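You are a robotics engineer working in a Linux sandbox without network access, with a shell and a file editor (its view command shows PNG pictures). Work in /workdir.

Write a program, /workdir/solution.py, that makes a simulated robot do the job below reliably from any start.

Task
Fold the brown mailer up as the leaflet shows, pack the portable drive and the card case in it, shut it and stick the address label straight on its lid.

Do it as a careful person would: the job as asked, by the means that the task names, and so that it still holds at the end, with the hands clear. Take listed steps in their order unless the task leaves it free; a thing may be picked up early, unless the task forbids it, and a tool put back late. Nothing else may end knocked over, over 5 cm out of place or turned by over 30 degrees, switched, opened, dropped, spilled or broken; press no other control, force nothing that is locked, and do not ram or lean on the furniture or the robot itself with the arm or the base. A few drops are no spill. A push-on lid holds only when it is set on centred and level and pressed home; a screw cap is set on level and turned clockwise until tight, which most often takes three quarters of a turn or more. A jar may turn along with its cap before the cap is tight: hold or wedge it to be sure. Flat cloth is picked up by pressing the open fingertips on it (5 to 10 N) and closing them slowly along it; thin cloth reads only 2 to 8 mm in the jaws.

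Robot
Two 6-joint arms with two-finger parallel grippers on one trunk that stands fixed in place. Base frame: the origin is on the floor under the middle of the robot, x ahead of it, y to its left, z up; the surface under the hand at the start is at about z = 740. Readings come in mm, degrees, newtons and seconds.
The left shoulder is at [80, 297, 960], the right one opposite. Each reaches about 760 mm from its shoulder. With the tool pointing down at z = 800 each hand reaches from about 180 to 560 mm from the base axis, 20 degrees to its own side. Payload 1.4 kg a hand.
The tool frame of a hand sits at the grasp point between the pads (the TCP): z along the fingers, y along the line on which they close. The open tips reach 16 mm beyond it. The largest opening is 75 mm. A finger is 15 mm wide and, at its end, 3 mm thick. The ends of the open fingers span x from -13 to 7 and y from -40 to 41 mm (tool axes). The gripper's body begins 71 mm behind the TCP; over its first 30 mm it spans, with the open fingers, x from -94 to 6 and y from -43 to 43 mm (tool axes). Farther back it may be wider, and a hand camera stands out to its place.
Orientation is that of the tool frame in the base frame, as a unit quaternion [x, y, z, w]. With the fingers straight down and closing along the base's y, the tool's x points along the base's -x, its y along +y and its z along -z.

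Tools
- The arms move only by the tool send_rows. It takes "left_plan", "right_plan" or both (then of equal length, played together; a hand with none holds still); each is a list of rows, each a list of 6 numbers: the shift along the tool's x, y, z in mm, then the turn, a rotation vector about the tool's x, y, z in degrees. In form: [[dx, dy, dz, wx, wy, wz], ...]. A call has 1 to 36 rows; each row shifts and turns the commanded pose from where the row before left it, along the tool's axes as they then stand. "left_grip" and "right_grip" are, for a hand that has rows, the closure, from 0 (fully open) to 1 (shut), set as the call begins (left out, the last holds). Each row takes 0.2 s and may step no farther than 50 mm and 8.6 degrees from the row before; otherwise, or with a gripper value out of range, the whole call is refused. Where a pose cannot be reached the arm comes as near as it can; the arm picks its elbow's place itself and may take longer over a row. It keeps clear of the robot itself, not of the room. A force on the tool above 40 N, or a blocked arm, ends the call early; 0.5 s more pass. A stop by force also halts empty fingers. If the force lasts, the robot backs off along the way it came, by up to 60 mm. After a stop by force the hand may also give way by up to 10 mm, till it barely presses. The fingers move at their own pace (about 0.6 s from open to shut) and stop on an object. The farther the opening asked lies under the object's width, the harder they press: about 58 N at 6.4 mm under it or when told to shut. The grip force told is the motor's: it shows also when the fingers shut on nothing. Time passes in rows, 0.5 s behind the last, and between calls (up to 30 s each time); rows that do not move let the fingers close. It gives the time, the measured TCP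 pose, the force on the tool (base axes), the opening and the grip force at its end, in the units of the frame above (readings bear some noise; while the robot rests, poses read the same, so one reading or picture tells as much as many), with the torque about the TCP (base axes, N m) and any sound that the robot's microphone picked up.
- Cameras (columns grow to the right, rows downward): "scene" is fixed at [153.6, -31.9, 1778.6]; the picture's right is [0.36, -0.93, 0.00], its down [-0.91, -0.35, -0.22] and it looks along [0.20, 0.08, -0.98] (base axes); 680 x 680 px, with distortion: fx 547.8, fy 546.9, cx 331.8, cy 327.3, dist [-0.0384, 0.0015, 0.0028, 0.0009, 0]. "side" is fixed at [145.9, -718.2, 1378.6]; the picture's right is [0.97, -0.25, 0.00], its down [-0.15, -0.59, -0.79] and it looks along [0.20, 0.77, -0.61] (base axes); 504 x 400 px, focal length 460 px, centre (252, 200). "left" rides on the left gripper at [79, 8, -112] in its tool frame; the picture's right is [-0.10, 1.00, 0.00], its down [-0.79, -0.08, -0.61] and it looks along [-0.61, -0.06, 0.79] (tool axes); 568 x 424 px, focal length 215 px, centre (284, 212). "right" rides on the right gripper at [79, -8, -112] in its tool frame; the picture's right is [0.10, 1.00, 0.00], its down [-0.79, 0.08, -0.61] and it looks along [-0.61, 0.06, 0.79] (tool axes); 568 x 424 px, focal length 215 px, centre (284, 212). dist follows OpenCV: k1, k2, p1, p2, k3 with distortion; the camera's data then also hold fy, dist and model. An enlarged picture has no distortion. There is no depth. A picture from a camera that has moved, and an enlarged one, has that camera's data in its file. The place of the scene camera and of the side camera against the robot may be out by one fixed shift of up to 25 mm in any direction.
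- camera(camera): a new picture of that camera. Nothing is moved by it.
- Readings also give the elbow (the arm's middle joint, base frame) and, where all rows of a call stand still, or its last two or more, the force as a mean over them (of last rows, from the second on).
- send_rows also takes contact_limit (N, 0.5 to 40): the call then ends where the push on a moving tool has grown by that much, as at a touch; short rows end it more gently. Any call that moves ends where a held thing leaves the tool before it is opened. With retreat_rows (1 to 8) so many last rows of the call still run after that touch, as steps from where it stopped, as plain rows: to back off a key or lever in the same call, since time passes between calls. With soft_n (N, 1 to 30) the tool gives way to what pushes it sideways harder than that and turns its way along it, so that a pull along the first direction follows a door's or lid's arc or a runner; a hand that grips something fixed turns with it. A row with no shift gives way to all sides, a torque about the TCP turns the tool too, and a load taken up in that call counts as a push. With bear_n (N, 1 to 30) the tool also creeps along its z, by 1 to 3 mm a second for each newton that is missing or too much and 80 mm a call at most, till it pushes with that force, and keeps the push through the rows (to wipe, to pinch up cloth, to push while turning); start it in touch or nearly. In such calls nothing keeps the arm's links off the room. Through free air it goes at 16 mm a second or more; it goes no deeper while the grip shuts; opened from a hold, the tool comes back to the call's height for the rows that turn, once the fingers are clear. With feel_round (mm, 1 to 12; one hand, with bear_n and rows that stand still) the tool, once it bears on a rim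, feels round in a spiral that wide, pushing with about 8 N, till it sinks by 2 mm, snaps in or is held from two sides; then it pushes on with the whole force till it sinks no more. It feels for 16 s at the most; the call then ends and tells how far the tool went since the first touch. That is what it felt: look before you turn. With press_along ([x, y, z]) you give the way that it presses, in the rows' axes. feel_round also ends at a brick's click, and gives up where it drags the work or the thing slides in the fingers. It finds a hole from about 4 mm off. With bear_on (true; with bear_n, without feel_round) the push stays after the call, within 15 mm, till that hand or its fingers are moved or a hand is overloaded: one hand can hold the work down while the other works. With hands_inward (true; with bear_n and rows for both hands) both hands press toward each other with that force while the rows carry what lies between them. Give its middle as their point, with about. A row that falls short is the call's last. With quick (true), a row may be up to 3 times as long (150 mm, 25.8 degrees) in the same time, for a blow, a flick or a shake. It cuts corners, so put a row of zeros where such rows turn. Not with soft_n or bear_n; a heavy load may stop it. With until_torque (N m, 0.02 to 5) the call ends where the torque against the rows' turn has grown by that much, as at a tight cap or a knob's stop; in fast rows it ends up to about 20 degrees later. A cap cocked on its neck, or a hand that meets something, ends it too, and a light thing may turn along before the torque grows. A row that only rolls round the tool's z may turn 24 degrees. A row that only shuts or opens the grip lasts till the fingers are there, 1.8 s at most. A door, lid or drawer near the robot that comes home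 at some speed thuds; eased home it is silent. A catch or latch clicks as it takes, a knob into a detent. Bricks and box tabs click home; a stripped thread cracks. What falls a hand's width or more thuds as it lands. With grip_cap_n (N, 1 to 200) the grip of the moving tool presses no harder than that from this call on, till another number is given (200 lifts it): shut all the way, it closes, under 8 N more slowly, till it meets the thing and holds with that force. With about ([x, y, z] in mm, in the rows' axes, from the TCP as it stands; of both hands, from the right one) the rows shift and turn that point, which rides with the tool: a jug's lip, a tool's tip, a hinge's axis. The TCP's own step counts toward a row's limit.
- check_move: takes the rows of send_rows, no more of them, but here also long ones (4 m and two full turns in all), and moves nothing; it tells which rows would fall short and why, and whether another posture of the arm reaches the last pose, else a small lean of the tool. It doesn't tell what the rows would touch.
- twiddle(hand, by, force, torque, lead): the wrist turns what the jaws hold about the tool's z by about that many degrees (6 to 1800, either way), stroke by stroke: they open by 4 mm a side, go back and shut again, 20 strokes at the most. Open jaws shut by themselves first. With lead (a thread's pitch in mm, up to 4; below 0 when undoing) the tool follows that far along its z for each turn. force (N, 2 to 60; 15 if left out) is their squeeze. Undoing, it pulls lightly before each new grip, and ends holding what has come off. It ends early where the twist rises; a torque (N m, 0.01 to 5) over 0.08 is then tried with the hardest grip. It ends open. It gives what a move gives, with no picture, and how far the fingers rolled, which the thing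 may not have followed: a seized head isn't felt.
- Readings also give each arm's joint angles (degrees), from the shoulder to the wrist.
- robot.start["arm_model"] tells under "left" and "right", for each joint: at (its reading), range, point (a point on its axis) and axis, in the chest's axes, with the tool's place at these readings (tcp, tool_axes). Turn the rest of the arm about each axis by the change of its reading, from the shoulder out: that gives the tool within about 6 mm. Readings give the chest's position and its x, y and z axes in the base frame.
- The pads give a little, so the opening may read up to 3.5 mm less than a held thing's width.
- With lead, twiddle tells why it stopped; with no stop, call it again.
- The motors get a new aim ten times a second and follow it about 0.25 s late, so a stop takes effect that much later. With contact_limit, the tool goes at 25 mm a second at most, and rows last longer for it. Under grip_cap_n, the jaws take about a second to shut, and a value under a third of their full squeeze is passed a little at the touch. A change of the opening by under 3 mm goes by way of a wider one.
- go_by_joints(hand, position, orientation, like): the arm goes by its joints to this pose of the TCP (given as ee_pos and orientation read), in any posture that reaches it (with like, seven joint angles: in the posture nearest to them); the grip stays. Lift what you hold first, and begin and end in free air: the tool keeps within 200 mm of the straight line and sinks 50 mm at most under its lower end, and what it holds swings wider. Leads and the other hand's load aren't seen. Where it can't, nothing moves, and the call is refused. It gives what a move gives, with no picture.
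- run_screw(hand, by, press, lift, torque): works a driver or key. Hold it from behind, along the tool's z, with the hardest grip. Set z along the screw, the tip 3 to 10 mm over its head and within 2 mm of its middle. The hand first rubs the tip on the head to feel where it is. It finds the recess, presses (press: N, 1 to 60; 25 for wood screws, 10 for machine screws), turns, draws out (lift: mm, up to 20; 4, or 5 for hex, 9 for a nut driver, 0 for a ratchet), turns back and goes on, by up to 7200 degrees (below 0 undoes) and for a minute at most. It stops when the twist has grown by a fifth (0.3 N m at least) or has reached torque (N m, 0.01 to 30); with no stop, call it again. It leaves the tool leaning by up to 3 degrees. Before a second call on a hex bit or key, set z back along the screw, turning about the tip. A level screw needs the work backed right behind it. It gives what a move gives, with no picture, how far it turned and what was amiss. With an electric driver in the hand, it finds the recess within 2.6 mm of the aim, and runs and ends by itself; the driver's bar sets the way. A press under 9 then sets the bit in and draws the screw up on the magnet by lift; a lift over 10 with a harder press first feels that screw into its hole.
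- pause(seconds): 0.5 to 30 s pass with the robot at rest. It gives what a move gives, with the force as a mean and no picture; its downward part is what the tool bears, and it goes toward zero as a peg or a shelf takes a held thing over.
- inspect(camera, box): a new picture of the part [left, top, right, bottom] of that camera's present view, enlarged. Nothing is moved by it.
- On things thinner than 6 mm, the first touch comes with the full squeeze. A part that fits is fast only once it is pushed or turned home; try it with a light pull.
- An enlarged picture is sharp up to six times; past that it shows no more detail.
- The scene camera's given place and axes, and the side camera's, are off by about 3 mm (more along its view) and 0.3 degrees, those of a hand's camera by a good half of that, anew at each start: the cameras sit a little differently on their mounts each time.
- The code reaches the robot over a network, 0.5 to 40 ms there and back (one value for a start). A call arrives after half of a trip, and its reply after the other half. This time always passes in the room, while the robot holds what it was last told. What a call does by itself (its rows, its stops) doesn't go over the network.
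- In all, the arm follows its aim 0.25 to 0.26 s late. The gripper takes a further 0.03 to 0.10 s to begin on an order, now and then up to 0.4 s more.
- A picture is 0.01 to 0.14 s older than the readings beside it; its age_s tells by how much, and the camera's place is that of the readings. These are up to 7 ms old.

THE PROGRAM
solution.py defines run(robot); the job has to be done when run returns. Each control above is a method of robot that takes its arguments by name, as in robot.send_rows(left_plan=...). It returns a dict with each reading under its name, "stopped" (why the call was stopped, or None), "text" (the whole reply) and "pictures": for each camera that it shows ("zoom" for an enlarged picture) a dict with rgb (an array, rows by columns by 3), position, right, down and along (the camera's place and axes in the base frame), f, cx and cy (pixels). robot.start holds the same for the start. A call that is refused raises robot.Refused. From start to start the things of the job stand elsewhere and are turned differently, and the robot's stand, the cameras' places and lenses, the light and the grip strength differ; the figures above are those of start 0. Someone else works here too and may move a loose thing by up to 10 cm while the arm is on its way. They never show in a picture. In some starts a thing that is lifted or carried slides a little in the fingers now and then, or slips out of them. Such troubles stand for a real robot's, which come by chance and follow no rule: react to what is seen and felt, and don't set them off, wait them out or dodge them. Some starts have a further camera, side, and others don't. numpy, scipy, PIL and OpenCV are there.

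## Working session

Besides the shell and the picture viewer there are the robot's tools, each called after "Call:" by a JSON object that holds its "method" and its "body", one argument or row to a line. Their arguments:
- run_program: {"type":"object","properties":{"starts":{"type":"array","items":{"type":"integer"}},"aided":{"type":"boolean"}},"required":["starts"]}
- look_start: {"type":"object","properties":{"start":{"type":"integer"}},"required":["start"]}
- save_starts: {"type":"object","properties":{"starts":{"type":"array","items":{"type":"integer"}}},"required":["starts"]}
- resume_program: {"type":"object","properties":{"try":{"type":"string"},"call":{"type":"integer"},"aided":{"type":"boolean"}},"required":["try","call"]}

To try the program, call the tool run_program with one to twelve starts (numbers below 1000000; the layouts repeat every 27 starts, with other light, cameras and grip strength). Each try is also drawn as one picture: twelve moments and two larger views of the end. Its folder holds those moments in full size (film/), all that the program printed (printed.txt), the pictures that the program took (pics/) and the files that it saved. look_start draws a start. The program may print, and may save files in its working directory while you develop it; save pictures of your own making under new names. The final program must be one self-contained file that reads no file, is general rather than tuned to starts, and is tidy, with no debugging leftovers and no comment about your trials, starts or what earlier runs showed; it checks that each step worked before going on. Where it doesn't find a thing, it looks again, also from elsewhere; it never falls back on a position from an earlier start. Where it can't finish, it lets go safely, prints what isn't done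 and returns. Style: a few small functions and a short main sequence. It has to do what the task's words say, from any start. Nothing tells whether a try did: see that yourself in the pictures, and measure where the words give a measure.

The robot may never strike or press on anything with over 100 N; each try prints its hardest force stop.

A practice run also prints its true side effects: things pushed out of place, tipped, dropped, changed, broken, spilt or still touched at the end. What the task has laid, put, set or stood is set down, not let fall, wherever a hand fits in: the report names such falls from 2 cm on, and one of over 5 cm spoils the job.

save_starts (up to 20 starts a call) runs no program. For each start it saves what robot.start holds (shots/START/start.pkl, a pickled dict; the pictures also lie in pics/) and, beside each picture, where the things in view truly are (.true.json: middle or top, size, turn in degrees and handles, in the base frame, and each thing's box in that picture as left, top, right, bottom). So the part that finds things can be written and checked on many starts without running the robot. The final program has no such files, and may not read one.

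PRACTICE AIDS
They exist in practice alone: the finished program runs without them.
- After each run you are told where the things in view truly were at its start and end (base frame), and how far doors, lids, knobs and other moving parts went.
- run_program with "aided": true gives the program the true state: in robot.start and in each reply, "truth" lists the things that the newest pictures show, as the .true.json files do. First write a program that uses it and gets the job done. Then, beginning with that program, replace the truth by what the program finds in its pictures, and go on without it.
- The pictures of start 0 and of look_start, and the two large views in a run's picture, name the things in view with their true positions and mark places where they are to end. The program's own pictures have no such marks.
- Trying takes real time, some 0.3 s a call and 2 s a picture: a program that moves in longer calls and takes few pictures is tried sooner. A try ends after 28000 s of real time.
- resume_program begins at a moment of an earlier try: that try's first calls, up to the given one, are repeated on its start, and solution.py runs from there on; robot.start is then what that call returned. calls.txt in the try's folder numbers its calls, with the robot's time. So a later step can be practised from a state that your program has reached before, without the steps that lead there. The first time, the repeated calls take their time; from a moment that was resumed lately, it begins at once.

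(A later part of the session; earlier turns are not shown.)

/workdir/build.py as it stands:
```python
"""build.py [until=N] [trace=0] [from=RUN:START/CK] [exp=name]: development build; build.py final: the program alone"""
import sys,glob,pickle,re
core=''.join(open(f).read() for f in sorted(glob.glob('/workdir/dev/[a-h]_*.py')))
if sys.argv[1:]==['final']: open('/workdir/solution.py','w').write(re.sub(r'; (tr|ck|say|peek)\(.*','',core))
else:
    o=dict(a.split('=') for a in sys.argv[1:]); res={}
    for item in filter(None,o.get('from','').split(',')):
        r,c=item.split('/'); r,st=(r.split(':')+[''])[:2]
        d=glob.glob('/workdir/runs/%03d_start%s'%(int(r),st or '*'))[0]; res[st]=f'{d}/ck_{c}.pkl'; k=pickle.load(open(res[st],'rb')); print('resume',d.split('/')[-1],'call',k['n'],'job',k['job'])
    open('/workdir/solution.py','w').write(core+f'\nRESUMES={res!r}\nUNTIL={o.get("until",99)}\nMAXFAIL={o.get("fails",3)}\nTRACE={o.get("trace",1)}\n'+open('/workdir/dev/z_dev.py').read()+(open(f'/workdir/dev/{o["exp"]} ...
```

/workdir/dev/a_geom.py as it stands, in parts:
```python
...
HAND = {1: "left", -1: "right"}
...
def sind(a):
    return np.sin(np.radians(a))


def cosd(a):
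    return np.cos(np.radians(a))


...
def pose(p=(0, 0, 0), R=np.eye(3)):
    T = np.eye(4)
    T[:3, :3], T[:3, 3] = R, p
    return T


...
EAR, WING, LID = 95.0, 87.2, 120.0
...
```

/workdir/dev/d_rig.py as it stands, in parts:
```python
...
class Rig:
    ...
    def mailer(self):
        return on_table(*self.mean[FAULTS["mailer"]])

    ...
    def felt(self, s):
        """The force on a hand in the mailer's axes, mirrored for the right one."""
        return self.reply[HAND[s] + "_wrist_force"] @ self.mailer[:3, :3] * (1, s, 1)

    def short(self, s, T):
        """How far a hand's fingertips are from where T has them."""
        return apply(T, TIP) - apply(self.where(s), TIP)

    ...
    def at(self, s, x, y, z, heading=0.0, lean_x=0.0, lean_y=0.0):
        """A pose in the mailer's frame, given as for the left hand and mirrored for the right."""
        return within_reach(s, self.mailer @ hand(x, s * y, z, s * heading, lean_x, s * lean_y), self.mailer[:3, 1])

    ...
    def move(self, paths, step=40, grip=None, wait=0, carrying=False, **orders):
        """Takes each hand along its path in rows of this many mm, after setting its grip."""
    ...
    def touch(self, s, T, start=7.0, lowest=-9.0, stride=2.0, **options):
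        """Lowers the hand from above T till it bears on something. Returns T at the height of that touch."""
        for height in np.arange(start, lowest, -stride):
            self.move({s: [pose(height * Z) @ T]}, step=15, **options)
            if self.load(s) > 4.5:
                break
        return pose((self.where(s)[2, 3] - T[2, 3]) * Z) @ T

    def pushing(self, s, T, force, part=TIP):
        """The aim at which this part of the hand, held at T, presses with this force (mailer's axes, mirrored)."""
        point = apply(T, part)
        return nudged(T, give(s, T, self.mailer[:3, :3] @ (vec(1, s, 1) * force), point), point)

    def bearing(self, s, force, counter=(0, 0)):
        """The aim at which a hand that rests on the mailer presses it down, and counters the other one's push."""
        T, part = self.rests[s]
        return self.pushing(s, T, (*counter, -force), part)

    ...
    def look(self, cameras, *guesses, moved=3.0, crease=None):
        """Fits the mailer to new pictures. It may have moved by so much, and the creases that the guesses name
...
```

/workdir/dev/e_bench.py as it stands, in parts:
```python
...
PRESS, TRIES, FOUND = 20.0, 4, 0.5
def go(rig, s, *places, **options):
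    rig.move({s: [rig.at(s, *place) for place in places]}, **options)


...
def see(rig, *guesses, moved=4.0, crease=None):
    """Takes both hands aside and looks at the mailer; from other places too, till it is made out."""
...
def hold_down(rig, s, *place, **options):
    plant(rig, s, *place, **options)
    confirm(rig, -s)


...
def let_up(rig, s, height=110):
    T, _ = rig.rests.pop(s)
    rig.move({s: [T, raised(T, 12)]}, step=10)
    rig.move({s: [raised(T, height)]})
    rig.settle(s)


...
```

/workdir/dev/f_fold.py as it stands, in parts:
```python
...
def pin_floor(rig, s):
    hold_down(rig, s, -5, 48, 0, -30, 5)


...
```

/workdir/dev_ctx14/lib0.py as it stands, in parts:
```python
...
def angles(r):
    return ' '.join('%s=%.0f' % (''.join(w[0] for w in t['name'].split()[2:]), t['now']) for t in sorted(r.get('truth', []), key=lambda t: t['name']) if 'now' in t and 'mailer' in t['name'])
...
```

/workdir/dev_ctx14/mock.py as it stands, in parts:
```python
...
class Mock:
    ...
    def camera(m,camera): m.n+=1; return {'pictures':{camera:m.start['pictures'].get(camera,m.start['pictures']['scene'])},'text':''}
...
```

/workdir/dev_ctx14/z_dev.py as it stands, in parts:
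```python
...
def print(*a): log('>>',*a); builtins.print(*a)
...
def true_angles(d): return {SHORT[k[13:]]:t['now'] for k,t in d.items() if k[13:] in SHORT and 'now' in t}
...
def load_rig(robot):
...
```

```bash
cd /workdir && grep -h "left the tool" runs/08[24]_start*/log.txt | awk '{print $3}' | sort | uniq -c; for s in 24 3; do echo == $s; awk '/^== 4/{p=1} p' runs/084_start$s/log.txt | grep -E "touched short|at edge|  [0-9]+ short|close_sides/close_side" | head -38 | cut -c1-100; done
```

```text
     41 close_side/latch_side
      5 close_side/roll_side
      2 fold_lid/crimp_wing
      5 put_in/carry
      2 shut/tuck_lid
      6 stopped
== 24
493   touched short 1.7 -6.5 0.0 F -1 0 7 other -1 1 21
494   at edge short 3.3 6.1 0.5 F -3 17 21 other -1 8 22
495   0 short 2.9 6.3 0.3 F -4 18 22 other -1 8 22
496   2 short 2.6 6.3 2.1 F -3 18 18 other -1 9 23
497   4 short 2.4 6.4 3.4 F -1 16 6 other -1 9 23
498   7 short 1.8 6.1 5.0 F 1 15 -1 other -1 9 23
499   12 short 1.7 5.6 5.1 F -1 14 -0 other -1 8 23
500   20 short 1.9 4.5 4.1 F -1 13 1 other -1 9 21
501   30 short 2.2 3.5 3.4 F -1 12 3 other -1 9 22
502   40 short 2.9 31.2 -6.0 F 0 0 -1 other -1 9 22
510 look close_sides/close_side q0.96 box 392 -29 -3 err -0 -1 0  
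525   touched short 1.0 -6.1 0.0 F 0 0 7 other -0 0 17
526   at edge short 2.8 6.7 -0.1 F -4 18 21 other 0 7 17
527   0 short 2.0 6.6 -0.1 F -4 17 22 other -0 8 18
528   2 short 1.7 6.8 1.6 F -3 18 13 other 0 8 20
529   4 short 1.6 6.4 3.1 F -0 15 6 other 0 9 21
530   7 short 0.9 6.3 4.5 F -2 14 -2 other -0 9 21
531   12 short 1.1 5.5 4.3 F -1 13 -0 other -0 8 20
532   20 short 1.2 4.8 4.4 F -1 13 1 other 0 8 20
533   30 short 1.4 3.6 3.2 F -1 12 3 other -1 8 19
534   40 short 3.0 31.6 -6.1 F 1 0 -2 other 1 7 17
542 look close_sides/close_side q0.95 box 392 -29 -2 err -0 -1 1  
557   touched short 1.3 -5.8 0.0 F 0 0 5 other -2 1 19
558   at edge short 3.4 6.6 -0.0 F -4 16 20 other 2 8 17
559   0 short 2.6 6.8 -0.1 F -3 17 19 other -0 9 19
560   2 short 2.5 6.5 1.9 F -4 15 16 other 0 9 20
561   4 short 2.4 6.5 3.2 F -0 13 6 other -0 9 20
562   7 short 2.1 6.7 4.3 F 0 15 -1 other -0 10 19
563   12 short 2.0 5.8 5.0 F -1 15 -0 other 1 9 21
564   20 short 2.0 4.9 4.0 F -1 14 2 other -0 9 20
565   30 short 2.2 4.4 2.1 F -1 13 3 other 1 8 18
566   40 short 1.8 31.9 -6.4 F 0 -0 -1 other 1 8 19
574 look close_sides/close_side q0.96 box 392 -29 -2 err -0 -1 1  
589   touched short 1.3 -5.8 0.0 F -3 1 9 other -2 2 22
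590   at edge short 3.4 6.9 -0.4 F -3 17 18 other -0 7 20
591   0 short 2.7 6.6 -0.5 F -5 16 16 other -1 8 22
592   2 short 2.5 6.5 1.4 F -5 14 12 other -1 9 23
593   4 short 2.1 6.6 2.8 F 0 14 4 other -2 9 23
== 3
604   touched short 1.0 -5.7 0.0 F -2 1 7 other -3 0 20
605   at edge short 2.7 5.6 -0.3 F -3 17 18 other -0 9 22
606   0 short 2.0 5.8 -0.5 F -5 16 17 other -1 9 22
607   2 short 1.6 5.7 1.1 F -1 15 10 other -1 9 24
608   4 short 1.3 5.6 2.8 F 0 15 5 other -3 11 24
609   7 short 1.1 5.7 4.0 F 1 14 -1 other -1 9 25
610   12 short 1.0 5.0 4.1 F -0 15 -1 other -1 9 23
611   20 short 1.2 3.7 4.6 F -0 13 0 other -0 9 23
612   30 short 1.3 2.7 3.2 F -1 13 3 other -1 9 22
613   40 short 2.9 31.6 -7.0 F 0 -0 -1 other -0 8 22
621 look close_sides/close_side q0.96 box 403 32 -1 err -1 0 -0  
638   touched short 0.9 -6.9 0.0 F -2 1 7 other -3 2 26
639   at edge short 3.6 5.9 0.0 F -4 18 21 other -1 7 24
640   0 short 2.8 5.9 -0.4 F -4 16 21 other -2 8 25
641   2 short 2.4 5.5 1.3 F -2 16 15 other -3 9 25
642   4 short 2.6 6.0 2.8 F -2 16 2 other -4 9 26
643   7 short 1.8 5.7 4.6 F 1 14 -2 other -3 8 26
644   12 short 1.8 5.1 3.4 F 0 14 -2 other -2 9 25
645   20 short 2.0 4.1 3.0 F -1 14 1 other -2 8 25
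646   30 short 1.9 3.0 2.4 F 0 12 2 other -2 8 24
647   40 short 3.4 31.6 -7.1 F -0 -0 -0 other -3 8 25
655 look close_sides/close_side q0.95 box 403 32 -1 err -1 1 -0  
672   touched short 0.4 -6.3 -0.0 F -2 2 7 other -4 1 26
673   at edge short 2.1 5.8 -0.3 F -4 17 15 other -3 8 28
674   0 short 1.2 5.6 -0.4 F -5 16 18 other -4 9 27
675   2 short 0.9 5.6 1.4 F -2 16 13 other -3 10 29
676   4 short 0.7 5.6 3.0 F -2 14 6 other -3 9 27
677   7 short 0.5 5.7 4.5 F 0 14 -2 other -4 10 27
678   12 short 0.5 4.9 4.6 F 1 13 2 other -3 9 28
679   20 short 0.4 4.0 3.7 F -1 13 2 other -2 9 26
680   30 short 0.1 2.7 2.7 F -2 13 2 other -2 9 28
681   40 short 0.3 1.8 2.3 F -0 11 4 other -2 9 27
682   50 short 0.5 2.2 0.5 F -0 9 6 other -4 9 28
690 look close_sides/close_side q0.96 box 404 32 -1 err -1 1 -0 iR=14 
```

```bash
cd /workdir && for d in runs/08[24]_start*; do echo $d wing: $(awk '/^== 2/{p=1} /^== 3/{p=0} p' $d/log.txt | grep -c "touched short") $(grep "look raise_walls/tip_front\|look raise_walls/lift_back" $d/log.txt | grep -o "wL=[0-9-]*" | tr '\n' ' ') side: $(awk '/^== 4/{p=1} p' $d/log.txt | grep -c "touched short") $(grep "look close_sides/close_side" $d/log.txt | sed 's/.*err//' | sed 's/^ [0-9-]* [0-9-]* [0-9-]*//; s/^ *$/-/' | tr '\n' '|'); done
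```

```text
runs/082_start0 wing: 1 side: 2 iR=17 | iL=16 feR=90(seen 84) iR=96(seen 107) |
runs/082_start12 wing: 2 wL=40 side: 2 iR=17 | iL=19 tR=84(seen 70) feR=90(seen 86) iR=95(seen 101) beR=90(seen 85) |
runs/082_start14 wing: 1 wL=52 side: 2 iR=16 | iL=17 tR=88(seen 77) oR=90(seen 84) iR=91(seen 108) |
runs/082_start17 wing: 3 side: 2 iR=14 | iL=15 tR=81(seen 70) |
runs/082_start19 wing: 4 side: 2 iR=14 | iL=20 tR=81(seen 68) iR=98(seen 102) beR=90(seen 96) |
runs/082_start24 wing: 12 side: 0
runs/082_start25 wing: 2 side: 2 iR=18 | iL=14 tR=82(seen 69) feR=90(seen 85) iR=97(seen 102) |
runs/082_start3 wing: 12 side: 0
runs/082_start6 wing: 4 side: 2 iR=15 | iL=20 tR=82(seen 70) feR=90(seen 85) iR=98(seen 102) |
runs/082_start7 wing: 1 wL=25 side: 2 iR=15 | iL=18 tR=80(seen 69) feR=90(seen 83) beR=90(seen 83) |
runs/084_start1 wing: 10 side: 3 -| iR=14 | iL=15 tR=82(seen 72) feR=90(seen 82) iR=98(seen 102) |
runs/084_start12 wing: 4 wL=9 wL=45 side: 2 iR=13 | iL=14 tR=85(seen 70) feR=90(seen 99) iR=94(seen 102) |
runs/084_start16 wing: 4 side: 2 iR=14 | iL=15 tR=84(seen 69) feR=90(seen 86) iR=95(seen 104) |
runs/084_start17 wing: 5 side: 3 iR=11 | iR=16 | iL=13 tR=86(seen 69) feR=90(seen 86) iR=93(seen 105) |
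runs/084_start2 wing: 4 side: 2 iR=17 | iL=13 tR=88(seen 69) iR=91(seen 105) |
runs/084_start20 wing: 4 side: 2 iR=14 | iL=14 tR=89(seen 73) feR=90(seen 84) iR=90(seen 102) |
runs/084_start21 wing: 4 side: 3 iR=13 | tR=82(seen 69) feR=90(seen 85) iR=97(seen 102) beR=90(seen 85) | iL=14 tR=82(seen 69) feR=90(seen 85) iR=97(seen 102) beR=90(seen 84) |
runs/084_start22 wing: 4 side: 2 iR=15 | iL=15 tR=81(seen 70) feR=90(seen 94) iR=98(seen 104) |
runs/084_start24 wing: 3 wL=3 wL=42 side: 6 -|-|-|-|
runs/084_start3 wing: 5 side: 3 -|-| iR=14 |
runs/084_start4 wing: 4 side: 3 iR=3 | iR=17(seen 21) tR=6(seen 1) | iL=13 tR=84(seen 72) iR=96(seen 103) beR=90(seen 84) |
runs/084_start8 wing: 4 side: 2 iR=13 | iL=15 tR=87(seen 69) feR=90(seen 107) iR=92(seen 102) beR=90(seen 83) |
```

```bash
cd /workdir && for s in 1 8 24; do echo == $s; awk '/^== 2/{p=1} /^== 3/{p=0} p' runs/084_start$s/log.txt | grep -E "touched short|at edge|  [0-9]+ short|look raise_walls" | awk '/touched/{printf "\n"} {if($2=="look") printf "\n%s", $0; else if ($2!="touched") {t=$2; if(t=="at"){t="e";$0=$0; y=$6;z=$7;fy=$10;fz=$11} else {y=$5;z=$6;fy=$9;fz=$10}; printf "%s:%.0f,%.0f/%d,%d ", t,y,z,fy,fz}}' | cut -c1-200 | head -19; done; echo; for s in 0 14 6; do echo == 082 $s; awk '/^== 2/{p=1} /^== 3/{p=0} p' runs/082_start$s/log.txt | grep -E "touched short|at edge|  [0-9]+ short|look raise_walls" | awk '/touched/{printf "\n"} {if($2=="look") printf "\n%s", $0; else if ($2!="touched") {t=$2; if(t=="at"){t="e";$0=$0; y=$6;z=$7;fy=$10;fz=$11} else {y=$5;z=$6;fy=$9;fz=$10}; printf "%s:%.0f,%.0f/%d,%d ", t,y,z,fy,fz}}' | cut -c1-200 | head -8; done
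```

```text
== 1

e:10,0/21,17 0:12,-1/21,8 2:12,1/18,9 4:12,3/19,8 7:12,4/18,3 12:10,7/18,-2 20:9,8/18,0 30:62,-12/-1,-1 
e:68,-8/1,0 0:73,-18/0,-1 
e:68,-9/2,2 0:73,-19/0,0 
179 look raise_walls/tip_front q0.98 box 373 -18 -2 err -1 1 -0  
e:11,0/22,17 0:10,-1/20,15 2:10,1/20,13 4:10,3/19,10 7:10,4/20,3 12:10,7/18,0 20:8,8/18,2 30:52,-5/-2,0 
e:68,-8/-1,0 0:73,-15/0,0 
e:68,-9/0,0 0:72,-15/-2,-1 
236 look raise_walls/tip_front q0.98 box 374 -10 -2 err -1 -0 -0  
e:11,-0/21,16 0:10,-1/21,12 2:10,1/21,10 4:10,2/20,8 7:10,4/19,2 12:10,8/18,-1 20:8,7/17,0 30:6,5/15,3 40:48,-9/1,0 
302 look raise_walls/tip_front q0.98 box 373 -16 -0 err -1 0 -0  
e:13,-0/20,13 0:13,-1/22,9 2:13,0/21,7 4:13,2/20,5 7:13,4/19,3 12:13,4/17,3 20:41,-10/9,10 
e:22,-1/20,10 0:23,-2/18,8 2:23,-1/18,9 4:24,-3/16,9 7:56,-14/3,0 
e:24,-1/20,14 0:25,-4/19,10 2:25,-3/17,8 4:26,-2/17,8 7:56,-11/6,0 
367 look raise_walls/tip_front q0.97 box 379 -10 -2 err -1 1 -0  
428 look raise_walls q0.96 box 370 -22 2 err -1 0 -0  
459 look raise_walls q0.95 box 372 -23 1 err -1 1 -0 wL=16 
511 look raise_walls q0.96 box 405 -23 -2 err -1 -0 -0 feL=-1 feR=-1 
544 look raise_walls q0.95 box 406 -24 -3 err -1 -0 0 wL=4 beR=-1 
== 8

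e:11,0/21,15 0:11,-1/20,12 2:11,1/19,12 4:10,3/19,10 7:11,4/20,3 12:10,8/18,-1 20:8,7/18,1 30:6,7/17,2 40:20,-2/2,1 50:45,-9/2,0 
189 look raise_walls/tip_front q0.98 box 385 -37 -1 err -0 0 -0  
e:14,-0/20,14 0:14,-1/21,10 2:13,1/19,10 4:14,2/19,7 7:14,4/18,3 12:14,4/16,3 20:14,2/16,4 30:48,-9/4,-1 
e:22,-2/17,10 0:23,-3/16,8 2:24,-3/17,7 4:25,-3/15,9 7:33,-10/16,14 
e:24,-1/20,10 0:25,-4/16,8 2:25,-2/16,9 4:25,-1/16,8 7:43,-10/3,0 
254 look raise_walls/tip_front q0.97 box 389 -32 -3 err -1 1 -0  
285 look raise_walls q0.97 box 384 -32 -1 err -1 1 -1  
316 look raise_walls q0.95 box 385 -33 -1 err -1 0 -0  
368 look raise_walls q0.94 box 407 -22 -2 err -1 1 0 feL=-8 feR=-8 
400 look raise_walls q0.94 box 410 -24 -3 err -1 1 0 wL=4 beR=-1 
== 24

e:11,-1/23,16 0:11,-1/20,18 2:11,0/20,16 4:11,2/20,12 7:11,4/18,3 12:10,7/17,0 20:8,7/15,-1 30:55,-15/1,0 
e:6,-0/22,18 0:6,-0/22,18 2:6,1/20,17 4:7,2/20,15 7:7,4/21,7 12:6,7/18,0 20:5,8/17,0 30:3,6/15,2 40:50,-14/0,0 
197 look raise_walls/tip_front q0.99 box 276 -92 -0 err 1 -0 1 wL=3 
e:11,-0/21,21 0:11,-1/21,17 2:11,1/20,16 4:11,2/21,13 7:11,4/18,10 12:10,7/17,0 20:8,8/16,0 30:7,6/16,4 40:37,-8/2,-1 
228 look raise_walls/tip_front q0.98 box 277 -91 -1 err 1 1 0 wL=42 
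258 look raise_walls q0.98 box 277 -94 0 err 2 1 0  
289 look raise_walls q0.95 box 276 -95 -0 err 1 -0 -0 wL=14 
370 look raise_walls q0.92 box 386 -25 -2 err 1 0 0  
401 look raise_walls q0.94 box 390 -27 -2 err -0 0 1 wL=4 

== 082 0

e:8,-0/15,11 0:8,-1/15,9 2:8,1/13,9 4:8,2/12,4 7:8,4/12,-1 12:7,5/11,-1 20:6,5/13,0 30:6,4/14,2 40:6,2/13,6 50:10,-2/13,12 
213 look raise_walls/tip_front q0.99 box 325 -23 -1 err -0 1 0  
243 look raise_walls q0.97 box 320 -28 1 err 0 1 0  
274 look raise_walls q0.93 box 322 -29 -0 err -1 1 -0 wL=16 
333 look raise_walls q0.95 box 403 32 -4 err -1 1 0 feL=-10 feR=-10 
365 look raise_walls q0.97 box 406 31 -5 err -1 2 0 wL=3 beR=-1 
== 082 14

e:10,-1/14,7 0:11,-3/11,5 2:11,-1/12,1 4:11,0/14,0 7:11,-2/13,-1 12:11,1/12,0 20:9,1/12,0 30:12,-5/14,6 40:14,-6/12,10 50:53,-16/4,1 
221 look raise_walls/tip_front q0.99 box 427 -84 1 err 1 0 0 wL=52 
251 look raise_walls q0.98 box 427 -91 1 err -0 0 0 front=27 
282 look raise_walls q0.96 box 428 -92 0 err 0 0 0 wL=18 
332 look raise_walls q0.95 box 414 -32 -2 err -0 -0 0 feL=-9 feR=-9 
364 look raise_walls q0.98 box 416 -33 -2 err 0 -0 -0 wL=4 beR=-1 
== 082 6

e:9,-0/15,13 0:9,-1/13,8 2:9,0/13,6 4:9,1/11,2 7:9,3/11,-1 12:9,4/11,-1 20:8,4/12,0 30:7,4/14,2 40:47,-12/0,-1 
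157 look raise_walls/tip_front q0.98 box 320 -38 1 err 0 -0 -0  
e:9,-0/13,11 0:10,-1/13,8 2:10,-0/12,5 4:10,1/12,3 7:10,3/11,-1 12:10,4/12,0 20:9,5/11,0 30:35,-5/3,0 
e:19,-1/11,8 0:20,-3/11,6 2:19,-1/10,4 4:20,-2/10,4 
e:19,-2/10,7 0:20,-2/13,6 2:19,-1/10,5 4:21,-2/12,6 
219 look raise_walls/tip_front q0.98 box 324 -37 1 err -0 0 -0  
248 look raise_walls q0.97 box 318 -38 4 err -1 0 0  
```

```bash
cd /workdir; ls runs | tail -32 | tr '\n' ' '; grep -l scoop dev/*.py
```

```text
080_start14 080_start17 080_start19 080_start22 080_start25 080_start3 080_start7 080_start9 081_start7 082_start0 082_start12 082_start14 082_start17 082_start19 082_start24 082_start25 082_start3 082_start6 082_start7 083_start17 084_start1 084_start12 084_start16 084_start17 084_start2 084_start20 084_start21 084_start22 084_start24 084_start3 084_start4 084_start8 dev/f_fold.py
dev/stages.py
dev/x1.py
dev/x2.py
dev/x6.py
dev/x7.py
dev/y2.py
dev/y5.py
dev/y6.py
```

```bash
cd /workdir && cat > dev/s1.py <<'EOF'
def sc(rig,s,x,crease,edge,lean_x,push,lean=14,follow=0.,opening=30,fast=0,taper=0,down=6,back=False,last=50):
    length=edge-crease
    def pad(angle,out=0.,up=0.):
        place=(x,crease+length*cosd(angle)+out,length*sind(angle)+up)
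        return rig.at(s,*place,0,lean_x,lean-follow*angle)@pose((0,(2.5 if back else -opening/2)*s,0))
    rig.move({s:[pad(0,6,60),pad(0,6,20)]},grip=1-opening/75)
    level=(rig.touch(s,pad(0,6,2))-pad(0,6))[2,3]
    counter={-s:[rig.bearing(-s,PRESS+2,(0,-.55*push))]}
    rig.move({s:[rig.pushing(s,pad(0,0,level),(0,-push,-down))],**counter},step=8)
    out=[]
    def aim(angle): return rig.pushing(s,pad(angle,0,level),(0,-push*cosd(angle*taper),2*(angle>5)-angle/12))
    def note(angle):
        sh=rig.short(s,pad(angle,0,level))@rig.mailer[:3,:3]*[1,s,1]; F=rig.felt(s); t=''
        if angle>=12: rig.robot.fresh={}; rig.robot.camera(camera=HAND[s]); a=true_angles(rig.robot.fresh); t='<%s>'%' '.join('%.0f'%a.get(k,-99) for k in ([('wing',s),'lid'] if crease<100 else [('inner',s),('top',s)]))
        out.append('%d:%.0f,%.0f/%d,%d%s'%(angle,sh[1],sh[2],F[1],F[2],t)); return abs(sh[1])<25
    note(0)
    if fast: rig.move({s:[aim(a) for a in (4,12,20,30,40,last)]},step=fast); angle=last; note(last)
    else:
        for angle,step in ((0,1.5),(2,1.5),(4,1.5),(7,2),(12,3),(16,3),(20,3.5),(25,3),(30,3.5),(40,3.5),(50,3.5)):
            rig.move({s:[aim(angle)]},step=step)
            if angle>5 and not note(angle): break
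    rig.move({s:[pad(max(angle,20)),pad(40,20),pad(40,30,20),pad(10,10,70)],-s:[rig.bearing(-s,PRESS)]},step=15)
    rig.robot.fresh={}; rig.look([s,'scene'],moved=10,crease=('wing',s) if crease<100 else ('inner',s))
    a=rig.angles['wing' if crease<100 else 'inner',s]
    builtins.print(dict(push=push,lean=lean,follow=follow,opening=opening,fast=fast,back=back,down=down),' '.join(out),'-> %.0f'%a)
    return a>2.5
def run(robot):
    rig=load_rig(robot)
    hold_down(rig,-1,180,35,-40,-28,26)
    for v in VARIANTS:
        if sc(rig,1,195,WING,141,-25,**v): break
VARIANTS=[dict(push=20,taper=1),dict(push=14),dict(push=14,fast=6),dict(push=20,fast=8),dict(push=16,lean=7,opening=60),dict(push=16,lean=10,follow=.7,opening=0,back=True)]
EOF
python3 build.py from=84:1/179 exp=s1
```

```text
resume 084_start1 call 179 job 2
```

Call:
{"method": "resume_program", "body": {
  "try": "084_start1",
  "call": 179,
  "aided": true
}}

```text
start 1: the program ran to its end; ended at 297 s after 115 calls; force stops 0; side effects: rp box lid is still touched; picture: runs/085_start1/film.png
truly, at the start (base frame, mm): brown mailer middle [344.0, -11.0, 741.0], turned -120.0 degrees; portable drive middle [437.0, 258.0, 749.0], turned 163.0 degrees; brown mailer inside top [347.0, -13.0, 743.0], turned -120.0 degrees; card case middle [556.0, 289.0, 748.0], turned 151.0 degrees; address label middle [480.0, -385.0, 815.0], turned -72.0 degrees; brown mailer right outer wall middle [278.0, -123.0, 741.0], turned to 0.0 degrees (shut 90.0, open 0.0); brown mailer right front ear middle [203.0, -70.0, 741.0], turned to -0.0 degrees (shut 90.0, open 0.0); brown mailer right wall top middle [261.0, -153.0, 741.0], turned to 0.0 degrees (shut 90.0, open 0.0); brown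 mailer right inner wall middle [243.0, -183.0, 741.0], turned to 0.0 degrees (shut 90.0, open 0.0); brown mailer front wall middle [264.0, 36.0, 741.0], turned to 0.0 degrees (shut 90.0, open 0.0); brown mailer right back ear middle [361.0, -163.0, 741.0], turned to 0.0 degrees (shut 90.0, open 0.0); brown mailer back wall middle [424.0, -58.0, 741.0], turned to -0.0 degrees (shut 90.0, open 0.0); brown mailer right lid wing middle [448.0, -200.0, 741.0], turned to 0.0 degrees (shut 90.0, open 0.0); brown mailer left front ear middle [326.0, 141.0, 741.0], turned to -0.0 degrees (shut 90.0, open 0.0); brown mailer left outer wall middle [409.0, 102.0, 741.0], turned to 0.0 degrees (shut 90.0, open 0.0); brown mailer lid middle [503.0, -104.0, 741.0], turned to -0.0 degrees (shut 90.0, open 0.0)
truly, at the end (base frame, mm): brown mailer middle [378.0, -9.0, 742.0], turned -94.0 degrees; portable drive middle [575.0, 375.0, 749.0], turned 179.0 degrees; brown mailer inside top [382.0, -9.0, 743.0], turned -94.0 degrees; card case middle [556.0, 289.0, 748.0], turned 151.0 degrees; address label middle [480.0, -385.0, 815.0], turned -72.0 degrees; brown mailer lid middle [562.0, -21.0, 741.0], turned to 0.0 degrees (shut 90.0, open 0.0); brown mailer right lid wing middle [556.0, -131.0, 742.0], turned to 0.5 degrees (shut 90.0, open 0.0); brown mailer left lid wing middle [570.0, 81.0, 759.0], turned to 49.1 degrees (shut 90.0, open 0.0); brown mailer back wall middle [471.0, -15.0, 741.0], turned to -0.1 degrees (shut 90.0, open 0.0); brown mailer tuck flap middle [650.0, -27.0, 742.0], turned to 0.2 degrees (shut 90.0, open 0.0); brown mailer right back ear middle [461.0, -137.0, 742.0], turned to 0.3 degrees (shut 90.0, open 0.0); brown mailer left back ear middle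 [478.0, 108.0, 742.0], turned to 0.1 degrees (shut 90.0, open 0.0); brown mailer right outer wall middle [369.0, -138.0, 742.0], turned to 0.0 degrees (shut 90.0, open 0.0); leaflet middle [740.0, -52.0, 889.0], turned -91.0 degrees; brown mailer left outer wall middle [387.0, 121.0, 742.0], turned to 0.0 degrees (shut 90.0, open 0.0); brown mailer left wall top middle [389.0, 156.0, 742.0], turned to 0.3 degrees (shut 90.0, open 0.0)
truly, parts that move: brown mailer right outer wall turns from 90 (shut) to 0 (open) degrees: 0 at the start, -0.1 to 0.1 on the way, 0 at the end; brown mailer right front ear turns from 90 (shut) to 0 (open) degrees: -0 at the start, -0 to -0 on the way, 0 at the end; brown mailer right wall top turns from 90 (shut) to 0 (open) degrees: 0 at the start, 0 to 0.6 on the way, 0.5 at the end; brown mailer right inner wall turns from 90 (shut) to 0 (open) degrees: 0 at the start, 0 to 0 on the way, -0 at the end; brown mailer front wall turns from 90 (shut) to 0 (open) degrees: 0 at the start, 0 to 0.1 on the way, 0.1 at the end; brown mailer right back ear turns from 90 (shut) to 0 (open) degrees: 0 at the start, 0 to 0.3 on the way, 0.3 at the end; brown mailer back wall turns from 90 (shut) to 0 (open) degrees: -0 at the start, -0.1 to -0 on the way, -0.1 at the end; brown mailer right lid wing turns from 90 (shut) to 0 (open) degrees: 0 at the start, 0 to 0.5 on the way, 0.5 at the end
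{'push': 20, 'lean': 14, 'follow': 0.0, 'opening': 30, 'fast': 0, 'back': False, 'down': 6} 0:11,0/21,12 7:11,4/18,4 12:11,8/18,0<1 0> 16:9,6/14,0<5 0> 20:9,6/16,-1<10 0> 25:53,-6/-1,0<0 0> -> 0
{'push': 14, 'lean': 14, 'follow': 0.0, 'opening': 30, 'fast': 0, 'back': False, 'down': 6} 0:8,0/14,12 7:8,4/12,0 12:8,4/11,0<5 0> 16:7,5/13,0<8 0> 20:7,5/12,0<12 0> 25:46,-8/-1,0<0 0> -> 0
{'push': 14, 'lean': 14, 'follow': 0.0, 'opening': 30, 'fast': 6, 'back': False, 'down': 6} 0:8,0/16,13 50:50,-7/0,0<0 0> -> 0
{'push': 20, 'lean': 14, 'follow': 0.0, 'opening': 30, 'fast': 8, 'back': False, 'down': 6} 0:11,0/21,16 50:70,-11/0,0<4 0> -> 1
{'push': 16, 'lean': 7, 'follow': 0.0, 'opening': 60, 'fast': 0, 'back': False, 'down': 6} 0:9,1/14,13 7:9,3/14,0 12:8,6/13,0<7 0> 16:8,7/14,0<10 0> 20:9,4/12,1<16 0> 25:8,4/12,2<21 0> 30:9,2/13,5<29 0> 40:46,-5/2,0<98 0> -> 50
```

```bash
cd /workdir && cat dev/s1.py > dev/s2.py && cat >> dev/s2.py <<'EOF'
def run(robot):
    rig=load_rig(robot)
    pin_floor(rig,1); go(rig,-1,(0,228,100,0,-20,14))
    for v in [dict(push=16,taper=1),dict(push=13,lean=7,opening=60),dict(push=13,lean=5,opening=70),dict(push=13)]:
        if sc(rig,-1,0,165,228.3,-20,**v): break
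    let_up(rig,1); see(rig)
    rig.robot.fresh={}
    pin_floor(rig,-1); go(rig,1,(0,228,100,0,-20,14))
    for v in [dict(push=13,lean=7,opening=60),dict(push=13)]:
        if sc(rig,1,0,165,228.3,-20,**v): break
EOF
python3 build.py from=84:24/510 exp=s2
```

```text
resume 084_start24 call 510 job 4
```

Call:
{"method": "resume_program", "body": {
  "try": "084_start24",
  "call": 510,
  "aided": true
}}

```text
start 24: the program ran to its end; ended at 873 s after 106 calls; force stops 0; side effects: rp box is still touched; picture: runs/086_start24/film.png
truly, at the start (base frame, mm): brown mailer middle [224.0, -161.0, 741.0], turned -90.0 degrees; portable drive middle [224.0, 128.0, 749.0], turned -130.0 degrees; brown mailer inside top [228.0, -161.0, 743.0], turned -90.0 degrees; card case middle [488.0, 110.0, 748.0], turned 178.0 degrees; address label middle [342.0, -538.0, 815.0], turned -62.0 degrees; brown mailer right back ear middle [317.0, -283.0, 741.0], turned to 0.0 degrees (shut 90.0, open 0.0); brown mailer right outer wall middle [225.0, -291.0, 741.0], turned to 0.0 degrees (shut 90.0, open 0.0); brown mailer right wall top middle [225.0, -326.0, 741.0], turned to 0.0 degrees (shut 90.0, open 0.0); brown mailer right inner wall middle [225.0, -360.0, 741.0], turned to 0.0 degrees (shut 90.0, open 0.0); brown mailer left wall top middle [223.0, 4.0, 741.0], turned to 0.0 degrees (shut 90.0, open 0.0); brown mailer back wall middle [317.0, -160.0, 741.0], turned to -0.0 degrees (shut 90.0, open 0.0); brown mailer left inner wall middle [223.0, 38.0, 741.0], turned to 0.0 degrees (shut 90.0, open 0.0); brown mailer left outer wall middle [223.0, -31.0, 741.0], turned to 0.0 degrees (shut 90.0, open 0.0); brown mailer left back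 ear middle [315.0, -38.0, 741.0], turned to 0.0 degrees (shut 90.0, open 0.0); brown mailer right lid wing middle [410.0, -270.0, 741.0], turned to 0.0 degrees (shut 90.0, open 0.0); brown mailer right front ear middle [133.0, -284.0, 741.0], turned to -0.0 degrees (shut 90.0, open 0.0)
truly, at the end (base frame, mm): brown mailer middle [393.0, -28.0, 741.0], turned -92.0 degrees; portable drive middle [574.0, 206.0, 749.0], turned -1.0 degrees; brown mailer inside top [397.0, -28.0, 743.0], turned -92.0 degrees; card case middle [561.0, 279.0, 748.0], turned -180.0 degrees; address label middle [342.0, -538.0, 815.0], turned -62.0 degrees; brown mailer right front ear middle [350.0, -125.0, 775.0], turned to 82.7 degrees (shut 90.0, open 0.0); brown mailer front wall middle [327.0, -25.0, 772.0], turned to 81.8 degrees (shut 90.0, open 0.0); brown mailer right back ear middle [428.0, -130.0, 775.0], turned to 79.7 degrees (shut 90.0, open 0.0); brown mailer right outer wall middle [387.0, -158.0, 741.0], turned to 0.0 degrees (shut 90.0, open 0.0); brown mailer left inner wall middle [401.0, 170.0, 750.0], turned to 15.8 degrees (shut 90.0, open 0.0); brown mailer back wall middle [459.0, -31.0, 773.0], turned to 81.8 degrees (shut 90.0, open 0.0); brown mailer left wall top middle [400.0, 137.0, 742.0], turned to 0.3 degrees (shut 90.0, open 0.0); brown mailer right wall top middle [386.0, -193.0, 742.0], turned to 0.5 degrees (shut 90.0, open 0.0); brown mailer left outer wall middle [398.0, 102.0, 741.0], turned to -0.0 degrees (shut 90.0, open 0.0); brown mailer left front ear middle [358.0, 72.0, 775.0], turned to 82.7 degrees (shut 90.0, open 0.0); brown mailer left lid wing middle [475.0, 79.0, 864.0], turned to 3.7 degrees (shut 90.0, open 0.0)
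truly, parts that move: brown mailer right back ear turns from 90 (shut) to 0 (open) degrees: 0 at the start, -21.2 to 134 on the way, 79.7 at the end; brown mailer right outer wall turns from 90 (shut) to 0 (open) degrees: 0 at the start, -1.1 to 4.1 on the way, 0 at the end; brown mailer right wall top turns from 90 (shut) to 0 (open) degrees: 0 at the start, -0.5 to 14.1 on the way, 0.5 at the end; brown mailer right inner wall turns from 90 (shut) to 0 (open) degrees: 0 at the start, -0.6 to 40.5 on the way, 17.6 at the end; brown mailer left wall top turns from 90 (shut) to 0 (open) degrees: 0 at the start, 0 to 14.2 on the way, 0.3 at the end; brown mailer back wall turns from 90 (shut) to 0 (open) degrees: -0 at the start, -0.2 to 98.3 on the way, 81.8 at the end; brown mailer left inner wall turns from 90 (shut) to 0 (open) degrees: 0 at the start, -0.1 to 39 on the way, 15.8 at the end; brown mailer left outer wall turns from 90 (shut) to 0 (open) degrees: 0 at the start, -0.1 to 3.3 on the way, -0 at the end
{'push': 16, 'lean': 14, 'follow': 0.0, 'opening': 30, 'fast': 0, 'back': False, 'down': 6} 0:7,0/18,23 7:6,4/14,-1 12:6,5/13,0<-0 -0> 16:5,5/12,0<5 5> 20:5,4/13,0<8 7> 25:4,4/14,2<10 10> 30:4,3/13,2<13 12> 40:31,-6/0,0<-1 -0> -> -1
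{'push': 13, 'lean': 7, 'follow': 0.0, 'opening': 60, 'fast': 0, 'back': False, 'down': 6} 0:4,0/10,17 7:5,3/10,0 12:4,4/11,0<-0 -0> 16:4,4/11,0<2 2> 20:4,4/10,0<8 8> 25:3,3/12,2<11 10> 30:3,4/11,2<13 13> 40:3,2/11,4<24 14> 50:3,2/10,8<40 9> -> 5
{'push': 13, 'lean': 7, 'follow': 0.0, 'opening': 60, 'fast': 0, 'back': False, 'down': 6} 0:6,-0/10,14 7:6,3/12,0 12:6,3/10,0<0 1> 16:5,3/9,0<3 4> 20:5,4/10,0<8 8> 25:4,3/11,1<11 10> 30:4,3/11,3<13 13> 40:4,2/11,3<23 14> 50:4,2/12,8<39 9> -> 10
```

```bash
cd /workdir && awk '/^== 6/{p=1} p' runs/084_start1/log.txt | cut -c1-190 | head -48; echo -----; grep -B6 -A3 "force on the tool" runs/084_start21/log.txt | cut -c1-170 | head -50
```

```text
== 6 folding the lid's flap and wings 1012 t=1354 real 2385 cpu 60
1021 look pin_load/hold_down q0.85 box 363 -21 -2 err -1 0 -0 iR=98(seen 102) feR=90(seen 83) tR=82(seen 71) tL=80(seen 69) 
1024 pinched l at 83 53 208 -88 6 42 lag 1 -1 1 F 1 1 -0 w 1.9
1026   bent F[1, 12] w[2.2, 0.0]  box 363 -21 -2 err -2 1 -0 flap=113 lid=-25 
1037 look fold_lid q0.93 box 363 -22 -3 err -2 0 -1 tL=80(seen 68) tR=81(seen 70) feL=90(seen 85) oL=90(seen 95) feR=90(seen 83) iR=98(seen 102) 
  TXT 1044 hold_down/plant right hand out of reach, approached as far as the arm can: row 4 (row 4: the arm would meet the robot's body; short by 3.0 mm and 1.0 degrees)
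>> <lambda>: a hand fell short of its aim
1045 stuck  box 363 -22 -3 err -2 0 -1  
  TXT 1049 withdraw/withdraw right hand out of reach, approached as far as the arm can: row 1 (row 1: the arm would meet the robot's body; short by 11.0 mm and 0.0 degrees)
1055 look fold_lid q0.92 box 363 -22 -3 err -2 0 -1 tL=80(seen 66) tR=81(seen 70) feL=90(seen 84) oL=90(seen 94) feR=90(seen 83) iR=98(seen 102) 
  TXT 1060 hold_down/plant right hand out of reach, approached as far as the arm can: row 4 (row 4: the arm would meet the robot's body; short by 6.0 mm and 1.0 degrees)
>> <lambda>: a hand fell short of its aim
1061 stuck  box 363 -22 -3 err -2 0 -1 lid=1 
  TXT 1065 withdraw/withdraw right hand out of reach, approached as far as the arm can: row 1 (row 1: the arm would meet the robot's body; short by 10.0 mm and 0.0 degrees)
1071 look fold_lid q0.92 box 364 -22 -3 err -1 0 -1 tL=80(seen 66) tR=81(seen 70) feL=90(seen 84) oL=90(seen 94) feR=90(seen 83) iR=98(seen 102) 
1079 look pin_load/hold_down q0.88 box 364 -22 -2 err -1 0 -0 iR=98(seen 102) feR=90(seen 83) tR=81(seen 70) feL=90(seen 84) tL=80(seen 66) 
1087   squeezed F[0, 14] w[8.0, 0.0]  box 364 -22 -2 err -1 0 -0 wL=169 
1096 look fold_lid q0.92 box 363 -21 -2 err -2 1 -0 tR=81(seen 70) tL=80(seen 66) wL=101 feL=90(seen 84) oL=90(seen 94) feR=90(seen 83) iR=98(seen 102) 
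1107 look pin_load/hold_down q0.89 box 363 -21 -3 err -2 1 -1 feL=90(seen 85) oL=90(seen 94) tL=80(seen 67) beL=90(seen 75) iR=98(seen 102) feR=90(seen 82) 
1115   squeezed F[15, 0] w[0.1, 7.3]  box 363 -21 -3 err -2 1 -1 wR=170 lid=-7 back=89 
1124 look fold_lid q0.89 box 364 -22 -2 err -1 0 -0 tR=81(seen 69) tL=79(seen 66) wR=101 feL=90(seen 85) oL=90(seen 94) feR=90(seen 83) iR=99(seen 102) 
== 7 shutting the lid 1124 t=1541 real 2672 cpu 70
1135 look tuck_lid/back_stop q0.88 box 362 -22 -3 err -3 0 -1 back=89(seen 85) iR=99(seen 102) tR=81(seen 70) lid=-2(seen 3) feR=90(seen 82) beL=90(seen 76) 
1138 (75, np.float64(57.85034670335004), 30) l at 27 -23 191 -84 8 58 lag -3 2 -3 F 3 -0 2 w 46.3
1139 (58, np.float64(61.85034670335004), 30) l at -4 -24 165 -85 7 53 lag -5 5 -3 F 2 -1 1 w 46.4
1140 (47, np.float64(66.85034670335004), 30) l at -20 -22 143 -86 6 50 lag -3 4 -4 F 1 -1 2 w 46.4
1141 (41, 88, 30) l at -19 -18 124 -90 -2 47 lag 6 4 -4 F -0 -1 3 w 46.4
1142 (36, 104, 30) l at -9 -18 112 -92 -6 46 lag 12 3 0 F -1 -0 4 w 46.8
1143 (29, 106, 30) l at -10 -19 103 -95 -12 45 lag 12 3 3 F -3 0 3 w 46.8
1144 (22, 106, 30) l at -11 -21 96 -98 -19 44 lag 10 4 2 F -2 -1 1 w 45.8
1145 (14, 100, 28) l at -16 -21 88 -99 -24 42 lag 1 4 -3 F -1 1 2 w 45.9
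1146 (8, 88, 16) l at -25 -25 82 -96 -13 41 lag -11 6 -9 F -0 1 2 w 45.8
1147 (3, 86, 6) l at -26 -26 76 -93 -6 40 lag -8 6 -7 F -1 2 4 w 45.8
1148 (-3, 86, -4) l at -25 -28 77 -90 -1 39 lag -7 8 -12 F -4 6 16 w 45.4
1150   shut F[4, 13] w[45.7, 0.0]  box 362 -22 -3 err -13 1 -1 lid=84 flap=94 wR=117 
1159 look shut q0.92 box 368 -22 -2 err -1 0 0 tL=79(seen 66) tR=80(seen 69) feL=90(seen 85) feR=90(seen 82) wL=101(seen 88) iR=99(seen 103) wR=117(seen 90) 
1180 look shut q0.91 box 369 -23 -2 err -0 0 0 tR=80(seen 70) tL=79(seen 67) feR=90(seen 83) feL=90(seen 85) oL=90(seen 94) iR=99(seen 102) wL=101(seen 91) wR=134(seen 92) 
== 8 sticking the label on 1180 t=1635 real 2853 cpu 73
1182 pushed l at 50 -14 47 14 -28 -7 lag 4 -1 -1 F -4 3 1 w 75.0
1187 look stick_label/bring q0.91 box 490 -24 11 err -1 1 0 tL=79(seen 66) tR=80(seen 69) feR=90(seen 82) beL=90(seen 79) iR=99(seen 102) wL=101(seen 91) feL=90(seen 85) 
1189 label -1 0.93 [ 478.  -385.3   19. ] true ([480.0, -385.0, 815.0], -72.0)
1193   round label F[0, 0] w[75.0, 30.2]  box 490 -24 11 err -1 1 0 lid=91 
1196   peeled F[0, 0] w[75.0, 0.7]  box 490 -24 11 err -1 1 0  
1199   hover F[0, 1] w[75.0, 0.7]  box 490 -24 11 err -1 1 0 flap=89 
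1200 laid r at -28 21 72 78 -59 24 lag -0 -1 -1 F -2 1 3 w 0.7
1215   pinned F[7, -1] w[0.0, 0.7]  box 490 -24 11 err 1 1 0  
1218   out F[8, 0] w[0.0, 6.8]  box 490 -24 11 err 1 1 0  
1248 look stick_label q0.91 box 489 -26 11 err -1 -0 0 tR=80(seen 69) tL=79(seen 67) feR=90(seen 82) beL=90(seen 79) wL=101(seen 91) feL=90(seen 84) 
-----
636 towed r at -10 232 130 -27 -7 28 lag -1 -1 -0 F -1 -0 0 w 29.3
643 look curl_side/bring q0.94 box 407 -18 -3 err 0 0 -0 tR=83(seen 69) feR=90(seen 86) iR=97(seen 102) 
652 look pin_floor/hold_down q0.96 box 408 -17 -3 err -0 -0 -0 iR=97(seen 102) feR=90(seen 86) tR=82(seen 69) beR=90(seen 85) 
660   touched short 0.3 -5.8 0.0 F -3 2 8 other -3 1 22
661   at edge short 1.9 0.8 0.7 F -4 20 27 other -2 7 20
662   0 short 1.1 0.9 0.5 F -7 18 21 other -1 8 21
  TXT 663 scoop_up/scoop stopped in row 2 (right hand): the force on the tool passed its limit at 40 N (the readings are from after the stop); the commanded pose is now t
>> <lambda>: stopped in row 2 (right hand): the force on the tool passed its limit at 40 N (the readings are from after the stop); the commanded pose is now the measured 
664 stuck  box 408 -17 -3 err -0 1 -0  
672 look close_sides/close_side q0.94 box 409 -20 -3 err 0 -0 0 tR=82(seen 69) feR=90(seen 85) iR=97(seen 102) beR=90(seen 85) 
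681 look pin_floor/hold_down q0.96 box 409 -20 -3 err 0 -0 0 iR=97(seen 102) feR=90(seen 85) tR=82(seen 69) beR=90(seen 84) 
--
742 (95, 32, 0, 2) l at 34 87 38 0 -47 2 lag -8 9 -10 F -1 -0 3 w 27.8
750   held 27 F[23, 1] w[15.5, 0.0]  box 410 -20 -3 err -15 9 -2 tL=81 iL=86 
763   held 42 F[22, 0] w[14.8, 0.0]  box 410 -20 -3 err -11 7 -3 iL=101 tL=72 
  TXT 766 close_side/latch_side stopped in row 21 (left hand): the held thing left the tool; the commanded pose is now the measured one
777   held 42 F[27, 0] w[8.9, 0.0]  box 410 -20 -3 err 3 -3 -2 iL=108 
  TXT 778 close_side/latch_side heard: click, click
  TXT 778 close_side/latch_side stopped in row 2 (left hand): the force on the tool passed its limit at 40 N (the readings are from after the stop); the commanded pose is
  TXT 779 close_side/latch_side stopped in row 6 (left hand): the force on the tool passed its limit at 50 N (the readings are from after the stop); the commanded pose is
788 look close_sides q0.92 box 402 -14 -3 err -1 0 0 tL=90(seen 72) tR=82(seen 70) feL=90(seen 83) iL=90(seen 99) iR=97(seen 102) feR=90(seen 84) 
== 5 packing 788 t=1116 real 2146 cpu 49
797 towed 0 l at -5 31 7 -96 -25 13 lag -22 6 -13 F 5 1 6 w 0.0
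```

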